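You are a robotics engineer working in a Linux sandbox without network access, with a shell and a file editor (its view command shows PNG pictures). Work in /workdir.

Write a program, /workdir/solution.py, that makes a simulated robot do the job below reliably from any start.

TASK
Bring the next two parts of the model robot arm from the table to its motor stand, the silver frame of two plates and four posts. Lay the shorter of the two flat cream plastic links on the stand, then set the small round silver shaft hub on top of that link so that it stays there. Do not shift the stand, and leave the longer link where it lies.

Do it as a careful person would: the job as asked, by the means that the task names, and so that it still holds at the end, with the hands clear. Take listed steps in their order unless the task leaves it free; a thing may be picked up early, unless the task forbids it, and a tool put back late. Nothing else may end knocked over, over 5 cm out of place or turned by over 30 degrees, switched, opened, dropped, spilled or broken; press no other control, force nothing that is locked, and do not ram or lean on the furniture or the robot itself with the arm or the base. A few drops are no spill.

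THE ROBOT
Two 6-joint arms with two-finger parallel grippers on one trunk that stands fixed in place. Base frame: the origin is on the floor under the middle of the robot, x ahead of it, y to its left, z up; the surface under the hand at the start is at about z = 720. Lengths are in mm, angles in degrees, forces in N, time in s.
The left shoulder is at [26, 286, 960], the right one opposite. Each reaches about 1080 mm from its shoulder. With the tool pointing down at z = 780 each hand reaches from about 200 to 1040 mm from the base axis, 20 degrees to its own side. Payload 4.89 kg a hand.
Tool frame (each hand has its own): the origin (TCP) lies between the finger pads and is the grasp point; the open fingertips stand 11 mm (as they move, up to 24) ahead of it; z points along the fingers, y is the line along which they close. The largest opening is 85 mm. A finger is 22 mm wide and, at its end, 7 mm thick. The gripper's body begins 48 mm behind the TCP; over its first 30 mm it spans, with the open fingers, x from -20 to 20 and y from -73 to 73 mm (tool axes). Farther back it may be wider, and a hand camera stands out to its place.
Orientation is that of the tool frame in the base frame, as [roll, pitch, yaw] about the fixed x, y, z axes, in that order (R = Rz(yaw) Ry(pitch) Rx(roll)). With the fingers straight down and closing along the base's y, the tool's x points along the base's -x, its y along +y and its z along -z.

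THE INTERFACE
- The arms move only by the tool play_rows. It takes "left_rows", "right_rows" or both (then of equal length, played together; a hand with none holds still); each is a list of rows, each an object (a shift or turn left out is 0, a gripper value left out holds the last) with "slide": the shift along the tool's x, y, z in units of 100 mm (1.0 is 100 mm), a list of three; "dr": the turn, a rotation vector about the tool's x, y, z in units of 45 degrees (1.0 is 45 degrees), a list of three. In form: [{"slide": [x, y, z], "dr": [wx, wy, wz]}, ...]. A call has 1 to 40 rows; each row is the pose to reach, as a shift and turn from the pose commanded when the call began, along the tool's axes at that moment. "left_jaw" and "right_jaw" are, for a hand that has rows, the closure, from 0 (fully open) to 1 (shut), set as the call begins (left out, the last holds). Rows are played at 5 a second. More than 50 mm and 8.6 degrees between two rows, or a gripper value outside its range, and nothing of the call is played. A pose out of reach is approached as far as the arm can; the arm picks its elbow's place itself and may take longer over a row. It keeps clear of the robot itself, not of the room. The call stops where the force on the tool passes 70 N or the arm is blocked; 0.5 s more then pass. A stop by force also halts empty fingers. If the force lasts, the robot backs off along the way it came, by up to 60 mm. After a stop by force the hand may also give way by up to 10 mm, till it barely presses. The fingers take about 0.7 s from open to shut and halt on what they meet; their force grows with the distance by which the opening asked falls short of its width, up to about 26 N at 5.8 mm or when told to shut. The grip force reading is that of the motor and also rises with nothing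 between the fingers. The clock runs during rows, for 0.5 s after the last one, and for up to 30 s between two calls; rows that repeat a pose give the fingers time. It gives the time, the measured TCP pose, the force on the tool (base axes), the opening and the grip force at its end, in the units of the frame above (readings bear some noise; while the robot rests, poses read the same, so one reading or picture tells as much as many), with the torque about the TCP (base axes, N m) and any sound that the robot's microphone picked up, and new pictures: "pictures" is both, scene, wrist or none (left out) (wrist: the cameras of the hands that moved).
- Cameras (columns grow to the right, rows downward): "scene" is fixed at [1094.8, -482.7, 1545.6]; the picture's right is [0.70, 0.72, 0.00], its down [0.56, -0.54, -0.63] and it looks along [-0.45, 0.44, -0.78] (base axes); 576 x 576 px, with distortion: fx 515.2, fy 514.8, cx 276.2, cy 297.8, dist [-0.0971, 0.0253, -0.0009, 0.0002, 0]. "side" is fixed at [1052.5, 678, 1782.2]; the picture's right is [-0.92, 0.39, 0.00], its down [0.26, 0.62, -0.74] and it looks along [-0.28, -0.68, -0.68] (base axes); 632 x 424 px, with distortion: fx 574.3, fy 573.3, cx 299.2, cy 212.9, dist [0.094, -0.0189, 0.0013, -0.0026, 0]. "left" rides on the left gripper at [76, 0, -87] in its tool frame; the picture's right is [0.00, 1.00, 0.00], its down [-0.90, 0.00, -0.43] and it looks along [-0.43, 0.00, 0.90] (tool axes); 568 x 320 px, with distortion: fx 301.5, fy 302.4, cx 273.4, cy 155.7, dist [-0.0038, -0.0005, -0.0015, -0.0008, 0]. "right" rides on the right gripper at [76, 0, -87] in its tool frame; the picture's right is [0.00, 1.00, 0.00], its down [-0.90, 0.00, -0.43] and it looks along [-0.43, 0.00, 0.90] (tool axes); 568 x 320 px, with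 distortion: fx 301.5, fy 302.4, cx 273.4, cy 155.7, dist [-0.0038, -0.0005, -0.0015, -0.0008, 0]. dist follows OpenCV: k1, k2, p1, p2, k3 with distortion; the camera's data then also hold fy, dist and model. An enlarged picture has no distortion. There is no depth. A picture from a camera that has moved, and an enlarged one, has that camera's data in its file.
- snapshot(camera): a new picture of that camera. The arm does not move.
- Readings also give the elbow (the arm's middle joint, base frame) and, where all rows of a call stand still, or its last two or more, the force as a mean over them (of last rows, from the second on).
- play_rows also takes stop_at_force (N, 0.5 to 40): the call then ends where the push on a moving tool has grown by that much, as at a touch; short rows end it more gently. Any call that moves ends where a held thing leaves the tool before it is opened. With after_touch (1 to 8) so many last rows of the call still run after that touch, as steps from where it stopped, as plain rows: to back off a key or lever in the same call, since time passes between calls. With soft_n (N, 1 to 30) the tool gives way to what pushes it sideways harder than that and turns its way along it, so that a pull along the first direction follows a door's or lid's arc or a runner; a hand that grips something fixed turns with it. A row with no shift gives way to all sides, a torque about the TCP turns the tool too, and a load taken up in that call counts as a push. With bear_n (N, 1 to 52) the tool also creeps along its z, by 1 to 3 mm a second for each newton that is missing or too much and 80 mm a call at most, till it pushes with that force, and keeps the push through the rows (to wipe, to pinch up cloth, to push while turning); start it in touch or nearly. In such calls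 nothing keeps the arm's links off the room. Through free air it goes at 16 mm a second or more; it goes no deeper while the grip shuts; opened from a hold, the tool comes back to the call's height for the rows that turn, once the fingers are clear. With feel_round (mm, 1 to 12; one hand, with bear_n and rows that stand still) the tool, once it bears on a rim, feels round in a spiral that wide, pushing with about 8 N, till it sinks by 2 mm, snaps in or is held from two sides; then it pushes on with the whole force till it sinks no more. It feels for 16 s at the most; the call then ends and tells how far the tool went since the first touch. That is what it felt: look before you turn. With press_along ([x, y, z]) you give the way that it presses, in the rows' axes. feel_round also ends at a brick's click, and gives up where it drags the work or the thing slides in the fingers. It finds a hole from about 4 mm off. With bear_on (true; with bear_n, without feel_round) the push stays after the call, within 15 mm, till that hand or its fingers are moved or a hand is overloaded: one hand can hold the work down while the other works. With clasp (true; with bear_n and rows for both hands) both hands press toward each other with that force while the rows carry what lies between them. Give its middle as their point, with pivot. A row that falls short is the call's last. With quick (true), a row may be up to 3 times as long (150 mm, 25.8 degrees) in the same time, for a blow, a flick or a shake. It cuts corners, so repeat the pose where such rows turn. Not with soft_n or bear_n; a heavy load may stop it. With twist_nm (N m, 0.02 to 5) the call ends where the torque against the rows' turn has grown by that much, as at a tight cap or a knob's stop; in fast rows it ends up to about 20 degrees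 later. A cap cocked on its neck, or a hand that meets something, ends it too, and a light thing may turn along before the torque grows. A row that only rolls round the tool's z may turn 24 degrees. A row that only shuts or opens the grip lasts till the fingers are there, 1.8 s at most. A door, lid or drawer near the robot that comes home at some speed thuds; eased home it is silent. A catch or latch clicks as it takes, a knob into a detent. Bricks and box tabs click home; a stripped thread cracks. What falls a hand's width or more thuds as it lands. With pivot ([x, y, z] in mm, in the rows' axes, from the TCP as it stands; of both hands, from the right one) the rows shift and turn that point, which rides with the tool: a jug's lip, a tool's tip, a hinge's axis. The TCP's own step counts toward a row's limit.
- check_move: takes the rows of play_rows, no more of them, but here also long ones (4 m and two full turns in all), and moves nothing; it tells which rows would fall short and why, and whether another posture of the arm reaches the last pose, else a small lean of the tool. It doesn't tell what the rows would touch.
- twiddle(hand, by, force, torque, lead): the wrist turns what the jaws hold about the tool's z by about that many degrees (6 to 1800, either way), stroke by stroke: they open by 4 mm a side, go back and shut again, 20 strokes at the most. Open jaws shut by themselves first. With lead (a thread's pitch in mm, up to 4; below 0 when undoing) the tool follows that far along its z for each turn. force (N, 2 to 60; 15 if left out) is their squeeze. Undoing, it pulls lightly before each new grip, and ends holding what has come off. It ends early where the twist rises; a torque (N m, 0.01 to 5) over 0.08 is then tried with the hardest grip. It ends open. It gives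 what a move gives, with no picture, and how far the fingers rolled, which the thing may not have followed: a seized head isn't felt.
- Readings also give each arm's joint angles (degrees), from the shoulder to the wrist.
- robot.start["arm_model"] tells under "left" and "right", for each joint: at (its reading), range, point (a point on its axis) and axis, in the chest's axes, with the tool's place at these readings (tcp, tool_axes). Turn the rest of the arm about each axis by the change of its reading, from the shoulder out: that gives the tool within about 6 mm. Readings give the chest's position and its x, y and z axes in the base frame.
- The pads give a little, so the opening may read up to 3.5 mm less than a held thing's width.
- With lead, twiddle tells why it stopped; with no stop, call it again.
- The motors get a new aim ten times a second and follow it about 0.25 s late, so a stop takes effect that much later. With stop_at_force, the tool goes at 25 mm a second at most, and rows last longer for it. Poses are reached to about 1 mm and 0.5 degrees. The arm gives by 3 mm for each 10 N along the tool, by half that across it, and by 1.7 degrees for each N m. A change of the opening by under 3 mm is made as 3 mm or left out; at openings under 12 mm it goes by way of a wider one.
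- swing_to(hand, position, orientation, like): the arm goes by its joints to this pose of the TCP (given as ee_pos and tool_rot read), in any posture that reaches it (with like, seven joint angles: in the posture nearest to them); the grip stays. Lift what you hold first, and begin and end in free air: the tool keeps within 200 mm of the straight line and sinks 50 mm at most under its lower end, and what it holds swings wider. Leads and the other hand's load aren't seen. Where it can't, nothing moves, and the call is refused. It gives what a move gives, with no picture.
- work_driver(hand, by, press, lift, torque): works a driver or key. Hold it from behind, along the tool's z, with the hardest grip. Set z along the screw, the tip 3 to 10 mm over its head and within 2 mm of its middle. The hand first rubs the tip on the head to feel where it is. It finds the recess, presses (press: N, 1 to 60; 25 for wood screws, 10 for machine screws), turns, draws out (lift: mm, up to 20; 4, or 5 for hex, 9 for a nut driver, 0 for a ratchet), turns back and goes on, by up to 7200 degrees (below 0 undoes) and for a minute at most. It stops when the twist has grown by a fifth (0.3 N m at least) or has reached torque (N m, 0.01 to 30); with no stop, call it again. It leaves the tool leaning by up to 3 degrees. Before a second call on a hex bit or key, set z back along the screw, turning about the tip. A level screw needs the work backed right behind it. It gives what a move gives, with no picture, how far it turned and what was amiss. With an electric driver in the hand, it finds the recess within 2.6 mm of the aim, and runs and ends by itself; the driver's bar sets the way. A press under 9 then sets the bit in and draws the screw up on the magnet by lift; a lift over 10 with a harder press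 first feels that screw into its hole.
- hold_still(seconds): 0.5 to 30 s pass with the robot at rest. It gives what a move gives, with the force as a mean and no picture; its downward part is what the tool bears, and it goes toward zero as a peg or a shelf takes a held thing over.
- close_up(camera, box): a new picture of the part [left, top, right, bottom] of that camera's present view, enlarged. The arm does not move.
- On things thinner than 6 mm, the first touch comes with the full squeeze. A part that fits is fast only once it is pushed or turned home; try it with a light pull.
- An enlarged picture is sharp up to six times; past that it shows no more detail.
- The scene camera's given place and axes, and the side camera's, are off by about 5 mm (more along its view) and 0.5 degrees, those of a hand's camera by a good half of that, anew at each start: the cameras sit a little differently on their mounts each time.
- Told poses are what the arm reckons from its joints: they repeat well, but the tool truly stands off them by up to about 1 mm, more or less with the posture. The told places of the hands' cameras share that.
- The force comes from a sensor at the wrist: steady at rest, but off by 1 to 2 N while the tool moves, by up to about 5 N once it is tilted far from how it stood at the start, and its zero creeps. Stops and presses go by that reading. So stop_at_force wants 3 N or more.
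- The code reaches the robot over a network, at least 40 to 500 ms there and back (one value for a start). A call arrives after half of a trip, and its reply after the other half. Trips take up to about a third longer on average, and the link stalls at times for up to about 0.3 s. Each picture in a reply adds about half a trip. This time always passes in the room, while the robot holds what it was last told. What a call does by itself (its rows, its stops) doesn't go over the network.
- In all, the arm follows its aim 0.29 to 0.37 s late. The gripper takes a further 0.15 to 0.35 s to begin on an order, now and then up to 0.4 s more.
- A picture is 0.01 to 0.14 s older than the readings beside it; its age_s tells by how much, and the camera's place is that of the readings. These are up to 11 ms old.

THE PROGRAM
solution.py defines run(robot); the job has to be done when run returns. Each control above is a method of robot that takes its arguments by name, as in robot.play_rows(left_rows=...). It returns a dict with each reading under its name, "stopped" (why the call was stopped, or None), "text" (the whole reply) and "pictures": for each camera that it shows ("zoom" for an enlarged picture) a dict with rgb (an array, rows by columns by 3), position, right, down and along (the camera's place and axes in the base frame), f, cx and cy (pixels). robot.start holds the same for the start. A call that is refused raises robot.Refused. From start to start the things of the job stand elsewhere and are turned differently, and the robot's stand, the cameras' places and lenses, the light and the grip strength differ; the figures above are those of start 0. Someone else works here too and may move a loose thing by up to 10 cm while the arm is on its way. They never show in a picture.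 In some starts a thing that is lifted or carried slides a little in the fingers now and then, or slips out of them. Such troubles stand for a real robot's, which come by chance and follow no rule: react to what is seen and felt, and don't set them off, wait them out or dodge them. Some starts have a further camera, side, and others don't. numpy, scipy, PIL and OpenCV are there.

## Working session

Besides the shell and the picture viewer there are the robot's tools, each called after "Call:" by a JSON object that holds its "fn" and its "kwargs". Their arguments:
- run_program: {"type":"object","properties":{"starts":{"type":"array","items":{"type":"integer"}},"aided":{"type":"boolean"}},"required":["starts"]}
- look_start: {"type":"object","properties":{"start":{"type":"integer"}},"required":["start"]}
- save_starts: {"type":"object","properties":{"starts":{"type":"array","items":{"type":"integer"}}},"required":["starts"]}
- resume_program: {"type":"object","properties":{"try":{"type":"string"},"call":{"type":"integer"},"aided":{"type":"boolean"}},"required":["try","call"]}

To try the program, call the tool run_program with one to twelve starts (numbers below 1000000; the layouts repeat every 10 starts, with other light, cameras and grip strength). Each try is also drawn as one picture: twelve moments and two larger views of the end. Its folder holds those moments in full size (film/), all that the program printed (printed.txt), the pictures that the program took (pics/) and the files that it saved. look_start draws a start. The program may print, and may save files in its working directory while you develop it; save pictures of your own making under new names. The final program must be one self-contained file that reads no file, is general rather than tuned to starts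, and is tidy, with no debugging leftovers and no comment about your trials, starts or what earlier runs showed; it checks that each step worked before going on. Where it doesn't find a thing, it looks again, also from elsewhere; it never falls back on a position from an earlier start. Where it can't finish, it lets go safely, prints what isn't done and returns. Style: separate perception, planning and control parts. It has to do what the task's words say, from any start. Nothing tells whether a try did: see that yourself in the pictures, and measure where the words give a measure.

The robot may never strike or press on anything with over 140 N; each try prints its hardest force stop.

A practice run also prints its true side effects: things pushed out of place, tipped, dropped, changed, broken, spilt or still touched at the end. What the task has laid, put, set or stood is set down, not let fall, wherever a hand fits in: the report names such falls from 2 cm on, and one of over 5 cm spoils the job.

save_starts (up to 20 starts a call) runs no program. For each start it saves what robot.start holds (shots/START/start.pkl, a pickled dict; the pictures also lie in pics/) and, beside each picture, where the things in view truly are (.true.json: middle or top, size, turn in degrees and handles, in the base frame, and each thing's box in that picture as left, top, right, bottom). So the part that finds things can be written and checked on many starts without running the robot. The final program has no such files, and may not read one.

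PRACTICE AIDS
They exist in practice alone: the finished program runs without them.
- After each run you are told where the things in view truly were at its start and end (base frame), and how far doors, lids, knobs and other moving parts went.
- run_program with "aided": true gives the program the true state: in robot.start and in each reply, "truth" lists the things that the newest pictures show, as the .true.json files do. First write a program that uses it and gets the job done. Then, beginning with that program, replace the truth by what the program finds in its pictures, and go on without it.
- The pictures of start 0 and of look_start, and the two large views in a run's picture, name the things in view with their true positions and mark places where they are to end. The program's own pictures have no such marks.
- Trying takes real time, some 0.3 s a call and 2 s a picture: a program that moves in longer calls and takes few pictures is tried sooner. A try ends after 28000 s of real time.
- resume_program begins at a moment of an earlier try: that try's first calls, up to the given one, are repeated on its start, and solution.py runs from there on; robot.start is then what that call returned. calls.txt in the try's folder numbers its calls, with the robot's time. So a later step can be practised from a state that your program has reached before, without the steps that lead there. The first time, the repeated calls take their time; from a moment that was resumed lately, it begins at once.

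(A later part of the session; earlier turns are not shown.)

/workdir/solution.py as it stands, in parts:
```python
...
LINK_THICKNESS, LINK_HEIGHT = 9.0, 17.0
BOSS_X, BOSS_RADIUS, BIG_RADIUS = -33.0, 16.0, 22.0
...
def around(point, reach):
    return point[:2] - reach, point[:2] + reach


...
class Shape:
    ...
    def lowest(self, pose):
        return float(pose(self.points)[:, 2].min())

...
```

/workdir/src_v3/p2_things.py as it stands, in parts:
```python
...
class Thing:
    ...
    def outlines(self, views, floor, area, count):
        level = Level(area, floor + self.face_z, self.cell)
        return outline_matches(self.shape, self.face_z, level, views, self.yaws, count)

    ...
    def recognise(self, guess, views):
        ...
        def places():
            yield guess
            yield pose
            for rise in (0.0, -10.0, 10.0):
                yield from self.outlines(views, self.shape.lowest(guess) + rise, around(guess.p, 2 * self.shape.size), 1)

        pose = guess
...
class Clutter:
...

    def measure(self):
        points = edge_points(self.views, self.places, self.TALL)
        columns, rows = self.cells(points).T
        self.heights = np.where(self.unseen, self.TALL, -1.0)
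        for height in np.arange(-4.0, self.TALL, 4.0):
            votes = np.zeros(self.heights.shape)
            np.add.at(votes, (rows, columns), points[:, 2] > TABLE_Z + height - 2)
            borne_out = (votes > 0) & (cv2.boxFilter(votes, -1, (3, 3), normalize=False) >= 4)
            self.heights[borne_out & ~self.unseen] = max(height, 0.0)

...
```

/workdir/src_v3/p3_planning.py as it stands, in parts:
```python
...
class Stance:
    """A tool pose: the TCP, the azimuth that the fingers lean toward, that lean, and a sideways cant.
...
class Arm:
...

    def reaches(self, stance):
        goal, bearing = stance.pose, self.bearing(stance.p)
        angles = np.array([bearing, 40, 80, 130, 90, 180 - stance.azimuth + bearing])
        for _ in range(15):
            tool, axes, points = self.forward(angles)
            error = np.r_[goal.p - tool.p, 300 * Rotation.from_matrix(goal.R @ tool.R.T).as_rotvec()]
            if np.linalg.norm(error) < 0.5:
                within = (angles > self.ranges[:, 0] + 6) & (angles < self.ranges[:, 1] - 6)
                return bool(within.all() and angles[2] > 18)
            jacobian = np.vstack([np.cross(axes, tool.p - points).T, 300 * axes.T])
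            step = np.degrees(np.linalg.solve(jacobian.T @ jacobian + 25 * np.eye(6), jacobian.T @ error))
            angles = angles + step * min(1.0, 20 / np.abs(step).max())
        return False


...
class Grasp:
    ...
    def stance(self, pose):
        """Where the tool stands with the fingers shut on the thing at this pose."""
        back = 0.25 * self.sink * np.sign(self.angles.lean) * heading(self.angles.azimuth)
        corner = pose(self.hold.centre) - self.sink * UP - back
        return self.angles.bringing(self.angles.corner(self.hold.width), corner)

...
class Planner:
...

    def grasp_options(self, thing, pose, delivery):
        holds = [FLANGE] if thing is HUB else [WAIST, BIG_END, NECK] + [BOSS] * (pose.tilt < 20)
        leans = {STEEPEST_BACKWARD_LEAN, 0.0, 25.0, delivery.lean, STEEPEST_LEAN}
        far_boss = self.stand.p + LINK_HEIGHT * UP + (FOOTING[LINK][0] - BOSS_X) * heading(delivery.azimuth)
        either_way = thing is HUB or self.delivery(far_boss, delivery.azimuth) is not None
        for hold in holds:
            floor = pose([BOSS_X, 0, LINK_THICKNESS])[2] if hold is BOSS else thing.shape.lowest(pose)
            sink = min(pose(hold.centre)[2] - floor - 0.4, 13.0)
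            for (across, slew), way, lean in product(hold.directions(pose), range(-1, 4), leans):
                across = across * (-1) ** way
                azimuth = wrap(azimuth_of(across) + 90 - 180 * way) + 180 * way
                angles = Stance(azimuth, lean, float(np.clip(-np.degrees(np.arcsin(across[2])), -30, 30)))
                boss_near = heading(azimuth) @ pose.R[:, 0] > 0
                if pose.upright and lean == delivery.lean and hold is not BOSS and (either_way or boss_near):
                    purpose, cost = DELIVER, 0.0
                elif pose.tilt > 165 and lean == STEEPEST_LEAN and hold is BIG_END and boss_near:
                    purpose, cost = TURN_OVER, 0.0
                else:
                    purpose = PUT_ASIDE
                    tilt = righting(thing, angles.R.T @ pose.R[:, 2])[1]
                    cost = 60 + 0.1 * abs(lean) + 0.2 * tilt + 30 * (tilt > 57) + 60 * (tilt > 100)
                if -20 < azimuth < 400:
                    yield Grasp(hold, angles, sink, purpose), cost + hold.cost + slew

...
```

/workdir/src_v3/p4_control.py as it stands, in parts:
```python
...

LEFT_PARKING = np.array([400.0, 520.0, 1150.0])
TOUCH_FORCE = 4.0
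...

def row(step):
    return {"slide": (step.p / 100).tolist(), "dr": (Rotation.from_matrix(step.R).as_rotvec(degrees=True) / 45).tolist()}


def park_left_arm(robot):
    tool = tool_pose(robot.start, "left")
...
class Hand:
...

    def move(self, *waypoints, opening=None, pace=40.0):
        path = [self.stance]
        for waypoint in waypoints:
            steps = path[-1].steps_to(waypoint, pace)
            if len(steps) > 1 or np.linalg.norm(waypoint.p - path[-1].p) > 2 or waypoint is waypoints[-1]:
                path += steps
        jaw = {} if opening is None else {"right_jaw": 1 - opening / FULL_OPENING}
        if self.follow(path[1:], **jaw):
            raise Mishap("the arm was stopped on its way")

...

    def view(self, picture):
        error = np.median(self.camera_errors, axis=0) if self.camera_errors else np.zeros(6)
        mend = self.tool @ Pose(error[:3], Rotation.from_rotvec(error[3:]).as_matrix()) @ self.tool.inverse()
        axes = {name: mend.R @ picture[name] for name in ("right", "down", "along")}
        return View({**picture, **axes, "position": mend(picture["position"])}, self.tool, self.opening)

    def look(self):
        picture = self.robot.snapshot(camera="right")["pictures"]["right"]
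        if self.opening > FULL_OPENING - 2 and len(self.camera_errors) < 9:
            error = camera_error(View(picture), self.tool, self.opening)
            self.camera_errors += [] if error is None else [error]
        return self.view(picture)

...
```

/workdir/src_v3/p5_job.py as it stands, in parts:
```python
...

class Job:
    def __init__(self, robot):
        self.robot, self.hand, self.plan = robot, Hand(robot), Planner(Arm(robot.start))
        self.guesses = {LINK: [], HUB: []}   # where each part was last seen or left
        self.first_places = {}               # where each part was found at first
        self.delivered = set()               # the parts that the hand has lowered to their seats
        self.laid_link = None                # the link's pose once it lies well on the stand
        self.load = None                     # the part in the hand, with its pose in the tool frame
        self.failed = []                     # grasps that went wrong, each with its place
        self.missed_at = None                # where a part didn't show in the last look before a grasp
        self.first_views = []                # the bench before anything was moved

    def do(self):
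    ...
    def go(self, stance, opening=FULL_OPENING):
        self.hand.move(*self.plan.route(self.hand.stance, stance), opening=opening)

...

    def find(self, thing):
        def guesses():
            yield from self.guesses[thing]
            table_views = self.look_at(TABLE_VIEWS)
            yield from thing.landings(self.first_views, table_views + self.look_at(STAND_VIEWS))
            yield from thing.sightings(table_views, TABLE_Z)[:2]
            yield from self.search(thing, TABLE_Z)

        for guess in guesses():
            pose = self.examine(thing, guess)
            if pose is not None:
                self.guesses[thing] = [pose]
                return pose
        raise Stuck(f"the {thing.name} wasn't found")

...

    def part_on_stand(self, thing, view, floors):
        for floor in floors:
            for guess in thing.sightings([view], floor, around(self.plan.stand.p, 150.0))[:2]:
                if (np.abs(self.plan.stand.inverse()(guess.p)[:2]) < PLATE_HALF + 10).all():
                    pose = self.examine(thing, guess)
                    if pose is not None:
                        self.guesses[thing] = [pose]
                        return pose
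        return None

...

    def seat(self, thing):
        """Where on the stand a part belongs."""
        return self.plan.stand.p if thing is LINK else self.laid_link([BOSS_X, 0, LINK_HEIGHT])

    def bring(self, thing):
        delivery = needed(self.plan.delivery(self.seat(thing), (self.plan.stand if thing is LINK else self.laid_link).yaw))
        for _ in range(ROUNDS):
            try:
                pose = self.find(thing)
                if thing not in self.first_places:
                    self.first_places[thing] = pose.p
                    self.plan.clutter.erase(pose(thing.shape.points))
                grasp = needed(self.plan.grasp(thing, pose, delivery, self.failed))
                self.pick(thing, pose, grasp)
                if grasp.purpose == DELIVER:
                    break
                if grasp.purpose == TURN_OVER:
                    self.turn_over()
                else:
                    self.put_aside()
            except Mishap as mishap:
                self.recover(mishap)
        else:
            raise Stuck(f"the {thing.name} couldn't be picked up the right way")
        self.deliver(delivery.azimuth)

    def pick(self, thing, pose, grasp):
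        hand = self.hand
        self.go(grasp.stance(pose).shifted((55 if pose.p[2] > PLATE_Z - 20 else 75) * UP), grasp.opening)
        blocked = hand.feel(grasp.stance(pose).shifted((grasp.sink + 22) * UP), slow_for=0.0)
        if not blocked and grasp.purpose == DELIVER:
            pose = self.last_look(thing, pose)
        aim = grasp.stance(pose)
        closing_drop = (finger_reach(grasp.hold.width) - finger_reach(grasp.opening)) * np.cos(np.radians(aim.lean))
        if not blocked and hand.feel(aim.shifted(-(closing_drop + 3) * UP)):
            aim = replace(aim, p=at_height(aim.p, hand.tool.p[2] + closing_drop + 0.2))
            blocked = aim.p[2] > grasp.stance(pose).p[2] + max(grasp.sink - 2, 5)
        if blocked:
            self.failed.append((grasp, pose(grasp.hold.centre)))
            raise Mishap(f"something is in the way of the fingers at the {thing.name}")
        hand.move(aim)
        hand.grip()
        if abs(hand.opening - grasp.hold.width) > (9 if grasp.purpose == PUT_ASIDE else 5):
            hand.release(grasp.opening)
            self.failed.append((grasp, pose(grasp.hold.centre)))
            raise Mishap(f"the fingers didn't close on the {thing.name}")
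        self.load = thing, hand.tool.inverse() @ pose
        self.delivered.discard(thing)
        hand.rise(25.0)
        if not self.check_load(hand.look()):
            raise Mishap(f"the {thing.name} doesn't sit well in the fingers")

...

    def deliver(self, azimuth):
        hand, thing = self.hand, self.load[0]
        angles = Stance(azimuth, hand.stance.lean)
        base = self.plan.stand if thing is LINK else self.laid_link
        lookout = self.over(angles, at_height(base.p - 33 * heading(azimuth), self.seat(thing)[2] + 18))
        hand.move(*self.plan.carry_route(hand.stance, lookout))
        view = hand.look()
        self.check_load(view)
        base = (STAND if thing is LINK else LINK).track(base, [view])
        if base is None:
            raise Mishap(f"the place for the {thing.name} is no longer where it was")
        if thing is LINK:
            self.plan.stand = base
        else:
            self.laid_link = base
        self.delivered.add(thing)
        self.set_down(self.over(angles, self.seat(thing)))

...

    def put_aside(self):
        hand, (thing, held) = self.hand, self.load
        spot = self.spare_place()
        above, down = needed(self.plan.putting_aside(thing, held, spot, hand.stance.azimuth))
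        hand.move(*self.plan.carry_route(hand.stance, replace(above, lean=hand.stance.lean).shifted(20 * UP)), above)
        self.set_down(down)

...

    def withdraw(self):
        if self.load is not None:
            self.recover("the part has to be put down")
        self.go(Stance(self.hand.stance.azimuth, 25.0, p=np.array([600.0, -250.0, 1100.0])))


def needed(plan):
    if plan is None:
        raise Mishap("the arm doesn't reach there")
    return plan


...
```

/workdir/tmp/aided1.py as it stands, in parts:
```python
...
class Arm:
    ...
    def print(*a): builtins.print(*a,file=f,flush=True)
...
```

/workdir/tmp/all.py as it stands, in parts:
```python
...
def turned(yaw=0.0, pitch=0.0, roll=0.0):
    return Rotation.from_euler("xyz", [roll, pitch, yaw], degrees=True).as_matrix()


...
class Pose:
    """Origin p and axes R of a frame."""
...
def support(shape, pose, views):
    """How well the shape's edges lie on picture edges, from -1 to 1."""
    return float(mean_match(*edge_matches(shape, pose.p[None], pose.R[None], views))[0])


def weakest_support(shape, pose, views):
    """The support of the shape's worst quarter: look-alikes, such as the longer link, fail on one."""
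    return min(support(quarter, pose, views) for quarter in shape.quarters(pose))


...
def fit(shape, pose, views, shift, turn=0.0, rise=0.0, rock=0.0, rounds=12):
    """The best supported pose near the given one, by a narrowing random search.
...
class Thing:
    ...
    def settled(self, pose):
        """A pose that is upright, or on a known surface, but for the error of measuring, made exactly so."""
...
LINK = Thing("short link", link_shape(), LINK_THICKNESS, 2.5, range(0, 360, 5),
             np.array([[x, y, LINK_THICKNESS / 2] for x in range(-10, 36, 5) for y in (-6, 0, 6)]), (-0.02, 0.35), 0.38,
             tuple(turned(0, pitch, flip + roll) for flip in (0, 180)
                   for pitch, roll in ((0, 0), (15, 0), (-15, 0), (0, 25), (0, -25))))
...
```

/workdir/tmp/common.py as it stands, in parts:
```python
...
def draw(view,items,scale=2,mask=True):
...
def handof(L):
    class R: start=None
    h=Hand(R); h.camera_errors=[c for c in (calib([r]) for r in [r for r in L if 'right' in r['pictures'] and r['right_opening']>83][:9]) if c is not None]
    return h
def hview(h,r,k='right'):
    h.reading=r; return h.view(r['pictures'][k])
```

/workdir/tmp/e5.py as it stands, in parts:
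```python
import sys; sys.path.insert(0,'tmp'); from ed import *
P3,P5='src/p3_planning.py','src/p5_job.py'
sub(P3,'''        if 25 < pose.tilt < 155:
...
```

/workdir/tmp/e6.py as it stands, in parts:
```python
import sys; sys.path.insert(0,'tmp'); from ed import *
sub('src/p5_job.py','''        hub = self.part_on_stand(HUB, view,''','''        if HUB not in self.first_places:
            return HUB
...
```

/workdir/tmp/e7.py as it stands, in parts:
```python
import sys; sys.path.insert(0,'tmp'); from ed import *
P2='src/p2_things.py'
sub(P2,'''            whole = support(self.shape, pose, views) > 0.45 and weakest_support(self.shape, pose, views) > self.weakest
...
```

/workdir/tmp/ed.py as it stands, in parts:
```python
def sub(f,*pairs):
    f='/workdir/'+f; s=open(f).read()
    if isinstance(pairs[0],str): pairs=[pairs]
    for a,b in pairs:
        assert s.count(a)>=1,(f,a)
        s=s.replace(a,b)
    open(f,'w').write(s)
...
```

```bash
cd /workdir && cat tmp/t11.py | head -30; cat tmp/sheet.py | head -20; cat > tmp/t31.py <<'EOF'
exec(open('/workdir/tmp/common.py').read())
L=pickle.load(open('/workdir/runs/%s/log.pkl'%sys.argv[1],'rb'))
Z=[r['pictures']['zoom']['rgb'] for r in L if 'zoom' in r['pictures']]
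print([z.shape for z in Z])
ims=[cv2.resize(np.asarray(z)[:,:,::-1],(300,300),interpolation=cv2.INTER_AREA) for z in Z[:8]]
cv2.imwrite('/workdir/tmp/a.png',np.vstack([np.hstack(ims[:4]),np.hstack(ims[4:8])]))
EOF
python3 tmp/t31.py 020_start107
```

```text
# evaluate recognise on logged zoom pairs
exec(open('/workdir/tmp/common.py').read())
import re
def pairs(run):
    L=pickle.load(open(f'runs/{run}/log.pkl','rb'))
    h=handof(L)
    truth={}; out=[]; Z=[]
    for r in L:
        for t in r.get('truth',[]): truth[t['name']]=t
        if 'zoom' in r['pictures']:
            Z.append((hview(h,r,'zoom'),r))
            if len(Z)==2:
                V=[z[0] for z in Z]
                A=np.zeros((3,3)); b=np.zeros(3)
                for v in V:
                    d=unit(v.axes@np.r_[(np.array(v.clear.shape[::-1])/2-v.centre)/v.focal,1]); M=np.eye(3)-np.outer(d,d); A+=M; b+=M@v.position
                mid=np.linalg.solve(A,b)
                th=LINK if V[0].pixels_per_mm(mid)<3 else HUB
                out.append((r['call'],th,mid,V,dict(truth[th.name]))); Z=[]
    return out
if __name__=='__main__':
    D=[]
    for run in sys.argv[1:]:
        for c,th,mid,V,t in pairs(run):
            D.append((run,c,th.name,mid,[(v.rgb.astype(np.uint8),v.position,v.axes,v.focal,v.centre,v.clear) for v in V],t))
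    pickle.dump(D,open('tmp/zooms.pkl','wb')); print(len(D))
import cv2,numpy as np,sys
def sheet(ims,out,cols=2,w=795,h=448,labels=None):
    T=[]
    for k,i in enumerate(ims):
        s=min(w/i.shape[1],h/i.shape[0]); j=cv2.resize(i,None,fx=s,fy=s,interpolation=cv2.INTER_CUBIC if s>1 else cv2.INTER_AREA)
        t=np.zeros((h,w,3),np.uint8); j=j[:h,:w]; t[:j.shape[0],:j.shape[1]]=j
        if labels: cv2.putText(t,str(labels[k]),(4,16),0,0.55,(0,255,255),2)
        T.append(t)
    while len(T)%cols: T.append(np.zeros((h,w,3),np.uint8))
    cv2.imwrite(out,np.vstack([np.hstack(T[i:i+cols]) for i in range(0,len(T),cols)]))
if __name__=='__main__':
    out,cols,w,h=sys.argv[1],*map(int,sys.argv[2:5])
    fs=sys.argv[5:]
    sheet([cv2.imread(f) for f in fs],out,cols,w,h,[f.split('/')[1][-9:]+' '+f.split('/')[-1][:-4] for f in fs])
[(319, 568, 3), (319, 568, 3), (319, 568, 3), (319, 568, 3), (319, 568, 3), (319, 568, 3), (319, 568, 3), (319, 568, 3)]
```

View /workdir/tmp/a.png

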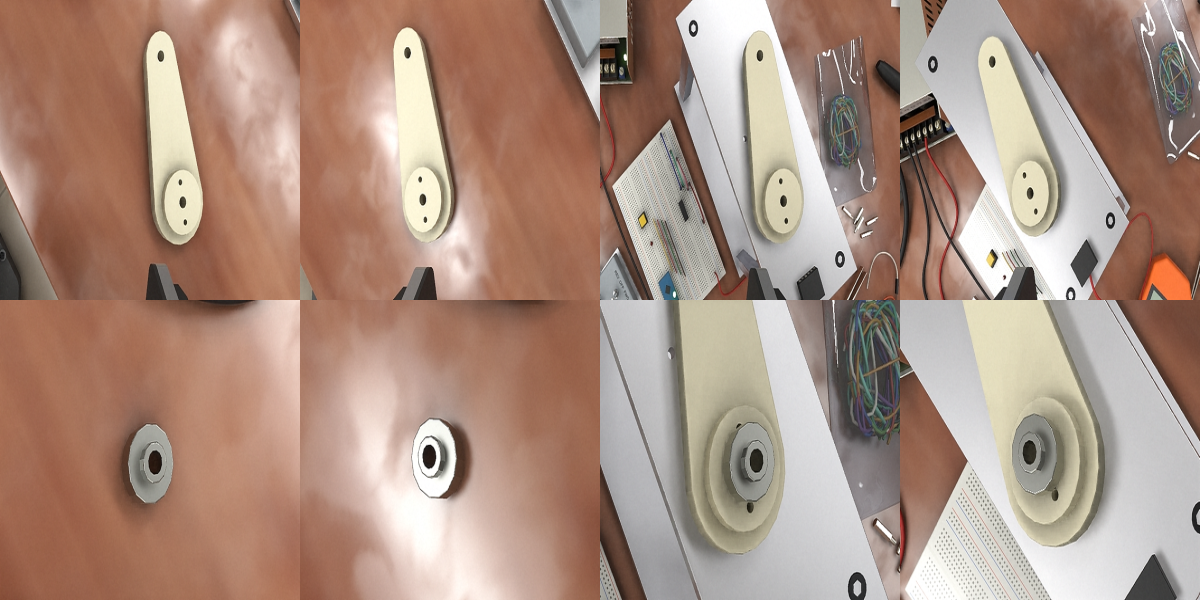

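```bash
cd /workdir && cat > tmp/t32.py <<'EOF'
exec(open('/workdir/tmp/common.py').read())
np.set_printoptions(precision=2,suppress=True)
run=sys.argv[1]
L=pickle.load(open('/workdir/runs/%s/log.pkl'%run,'rb'))
h=handof(L)
print(np.array([np.r_[e[:3],np.degrees(e[3:])] for e in h.camera_errors]))
Z=[r for r in L if 'zoom' in r['pictures']]
V=[hview(h,r,'zoom') for r in Z]
g=Pose(np.array([603,-87,720.]),turned(63))
ims=[]
for vs in (V[:2],V[:1],V[1:2]):
    p=fit(LINK.shape,g,vs,2.,turn=2.,rise=2.,rock=3.)
    print(p.p,p.yaw,p.tilt,support(LINK.shape,p,vs),weakest_support(LINK.shape,p,vs),'settled',support(LINK.shape,LINK.settled(p),vs))
    if len(vs)==2: ims=[draw(v,[(LINK.shape,p,(0,0,255))]) [:,300:900] for v in vs]
cv2.imwrite('/workdir/tmp/a.png',np.hstack(ims))
EOF
python3 tmp/t32.py 020_start107
```

```text
[[-0.9   5.23  5.61  0.2  -0.   -0.43]
 [-0.52  5.22  5.86  0.13 -0.   -0.29]
 [-0.85  5.2   5.68  0.21  0.   -0.45]
 [-0.73  5.41  5.83  0.22 -0.   -0.47]
 [-0.87  5.31  5.79  0.2   0.   -0.42]
 [-0.7   4.92  5.69  0.23 -0.   -0.49]
 [-0.93  4.89  5.68  0.16  0.   -0.34]
 [-0.58  5.24  5.66  0.24 -0.   -0.51]
 [-0.79  5.1   5.7   0.26  0.   -0.55]]
[603.04 -86.64 722.01] 63.4197119003173 0.6065068250746105 0.7917198674822113 0.7074821484581578 settled 0.5053955663183416
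[603.78 -86.96 720.42] 63.429806898946985 0.8185134240688677 0.847431508439853 0.808862736709916 settled 0.8249557825223374
[602.22 -85.79 719.83] 63.069728593197304 1.4106998178326258 0.8011068341115769 0.5576157345561341 settled 0.7232164071170736
```

```bash
cd /workdir && cat > /tmp/e3.py <<'EOF'
import sys; sys.path.insert(0,'/workdir/tmp')
from ed import *
sub('src/p2_things.py',
('''            for rise in (0.0, -10.0, 10.0):
                yield from self.outlines(views, self.shape.lowest(guess) + rise, around(guess.p, 2 * self.shape.size), 1)
''','''            for floor in self.shape.lowest(guess) + np.array([0.0, -10.0, 10.0]):
                yield from self.outlines(views, floor, around(guess.p, 2 * self.shape.size), 1)
'''),
('''    def measure(self):
''','''    def measure(self):
        """Gives each cell the greatest height that several edge points near it bear out; a bare cell gets -1."""
'''))
sub('src/p4_control.py',
('''def row(step):
    return {"slide": (step.p / 100).tolist(), "dr": (Rotation.from_matrix(step.R).as_rotvec(degrees=True) / 45).tolist()}
''','''def row(step):
    """A row for play_rows, from a pose in the tool frame."""
    turn = Rotation.from_matrix(step.R).as_rotvec(degrees=True)
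    return {"slide": (step.p / 100).tolist(), "dr": (turn / 45).tolist()}
'''),
('''    def move(self, *waypoints, opening=None, pace=40.0):
''','''    def move(self, *waypoints, opening=None, pace=40.0):
        """Goes through waypoints in free air, by so many mm a row at the most."""
'''),
('''    def view(self, picture):
''','''    def view(self, picture):
        """A picture of the hand's camera, with the error of its mounting taken out."""
'''),
('''    def look(self):
''','''    def look(self):
        """A new picture. The first ones with open fingers also serve to measure the camera's mounting."""
'''))
sub('src/p3_planning.py',
('''    def reaches(self, stance):
''','''    def reaches(self, stance):
        """Whether the joints find the stance well within their ranges, with the elbow still bent."""
'''),
('''    def grasp_options(self, thing, pose, delivery):
''','''    def grasp_options(self, thing, pose, delivery):
        """Grasps with their costs: to deliver the thing as it lies, to turn it over, or to set it down anew."""
'''))
sub('src/p5_job.py',
('''class Job:
''','''class Job:
    """Brings the parts in their order, and looks at the stand after each to see what is still to do."""

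'''),
('''    def find(self, thing):
''','''    def find(self, thing):
        """A part's pose: it is sought where it was, then where the bench has changed, then from other sides."""
'''),
('''    def part_on_stand(self, thing, view, floors):
''','''    def part_on_stand(self, thing, view, floors):
        """The pose of a part that lies over the stand's plate at one of these heights, or None."""
'''),
('''        delivery = needed(self.plan.delivery(self.seat(thing), (self.plan.stand if thing is LINK else self.laid_link).yaw))
''','''        """Takes a part to its seat. One that can't be delivered as it lies is first righted on the table."""
        delivery = needed(self.plan.delivery(self.seat(thing), self.bearer(thing).yaw))
'''),
('''    def seat(self, thing):
        """Where on the stand a part belongs."""
        return self.plan.stand.p if thing is LINK else self.laid_link([BOSS_X, 0, LINK_HEIGHT])
''','''    def bearer(self, thing):
        """The pose of what a part is to rest on."""
        return self.plan.stand if thing is LINK else self.laid_link

    def seat(self, thing):
        """Where on that it belongs: in the middle of the plate, or on the boss."""
        return self.bearer(thing)([0, 0, 0] if thing is LINK else [BOSS_X, 0, LINK_HEIGHT])
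'''),
('''    def pick(self, thing, pose, grasp):
''','''    def pick(self, thing, pose, grasp):
        """Feels down round a part, grips it, lifts it and checks that it came along."""
'''),
('''    def deliver(self, azimuth):
        hand, thing = self.hand, self.load[0]
        angles = Stance(azimuth, hand.stance.lean)
        base = self.plan.stand if thing is LINK else self.laid_link
''','''    def deliver(self, azimuth):
        """Carries the load to just short of its seat, measures both anew and sets it down."""
        hand, thing = self.hand, self.load[0]
        angles, base = Stance(azimuth, hand.stance.lean), self.bearer(thing)
'''),
('''    def put_aside(self):
''','''    def put_aside(self):
        """Sets the load down on a clear part of the table."""
'''),
('''    def withdraw(self):
''','''    def withdraw(self):
        """Leaves the hand empty and clear of the work."""
'''),
('''        self.go(Stance(self.hand.stance.azimuth, 25.0, p=np.array([600.0, -250.0, 1100.0])))
''','''        self.go(Stance(self.hand.stance.azimuth, 25.0, p=RIGHT_PARKING))
'''),
('''def needed(plan):
''','''def needed(plan):
    """A plan that the step can't do without."""
'''))
sub('src/p4_control.py','LEFT_PARKING = np.array([400.0, 520.0, 1150.0])','LEFT_PARKING, RIGHT_PARKING = np.array([400.0, 520.0, 1150.0]), np.array([600.0, -250.0, 1100.0])')
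EOF
python3 /tmp/e3.py; ./build.sh final; awk 'length>120{print FILENAME": "FNR": "length}' solution.py; grep -n -B3 "^# -----" solution.py | grep -v "^[0-9]*-$" | cut -c1-110; tmp/mk.sh "DROPS=(1,0);SPAN=(110,290);TIP=15"
```

```text
1443 solution.py
38-    """The job can't be finished."""
41:# ---------------------------------------------------------------- geometry
--
116-            for half, y0, y1, z0, z1 in spans for side in (-1, 1)]
119:# ---------------------------------------------------------------- perception: pictures
--
262-    return found
265:# ---------------------------------------------------------------- perception: shapes
--
379-    return shape
382:# ---------------------------------------------------------------- perception: fitting
--
496-    return np.r_[error.p, Rotation.from_matrix(error.R).as_rotvec()] if support(pads, seen, [view]) > 0.45
499:# ---------------------------------------------------------------- perception: things
--
653-        return self.places.reshape(-1, 3)[np.argmax(score)].astype(float)
656:# ---------------------------------------------------------------- planning: the arm
--
764-                      *((45 if back < 180 else 60) * ring - back * UP for back in range(80, 280, 12))])
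767:# ---------------------------------------------------------------- planning: grasps and routes
--
996-    return hub.upright and np.linalg.norm(offset[:2]) < 5 and abs(offset[2]) < 6
999:# ---------------------------------------------------------------- control
--
1121-        return self.view(self.robot.close_up(camera="right", box=box)["pictures"]["zoom"])
1124:# ---------------------------------------------------------------- the job
1537 solution.py
```

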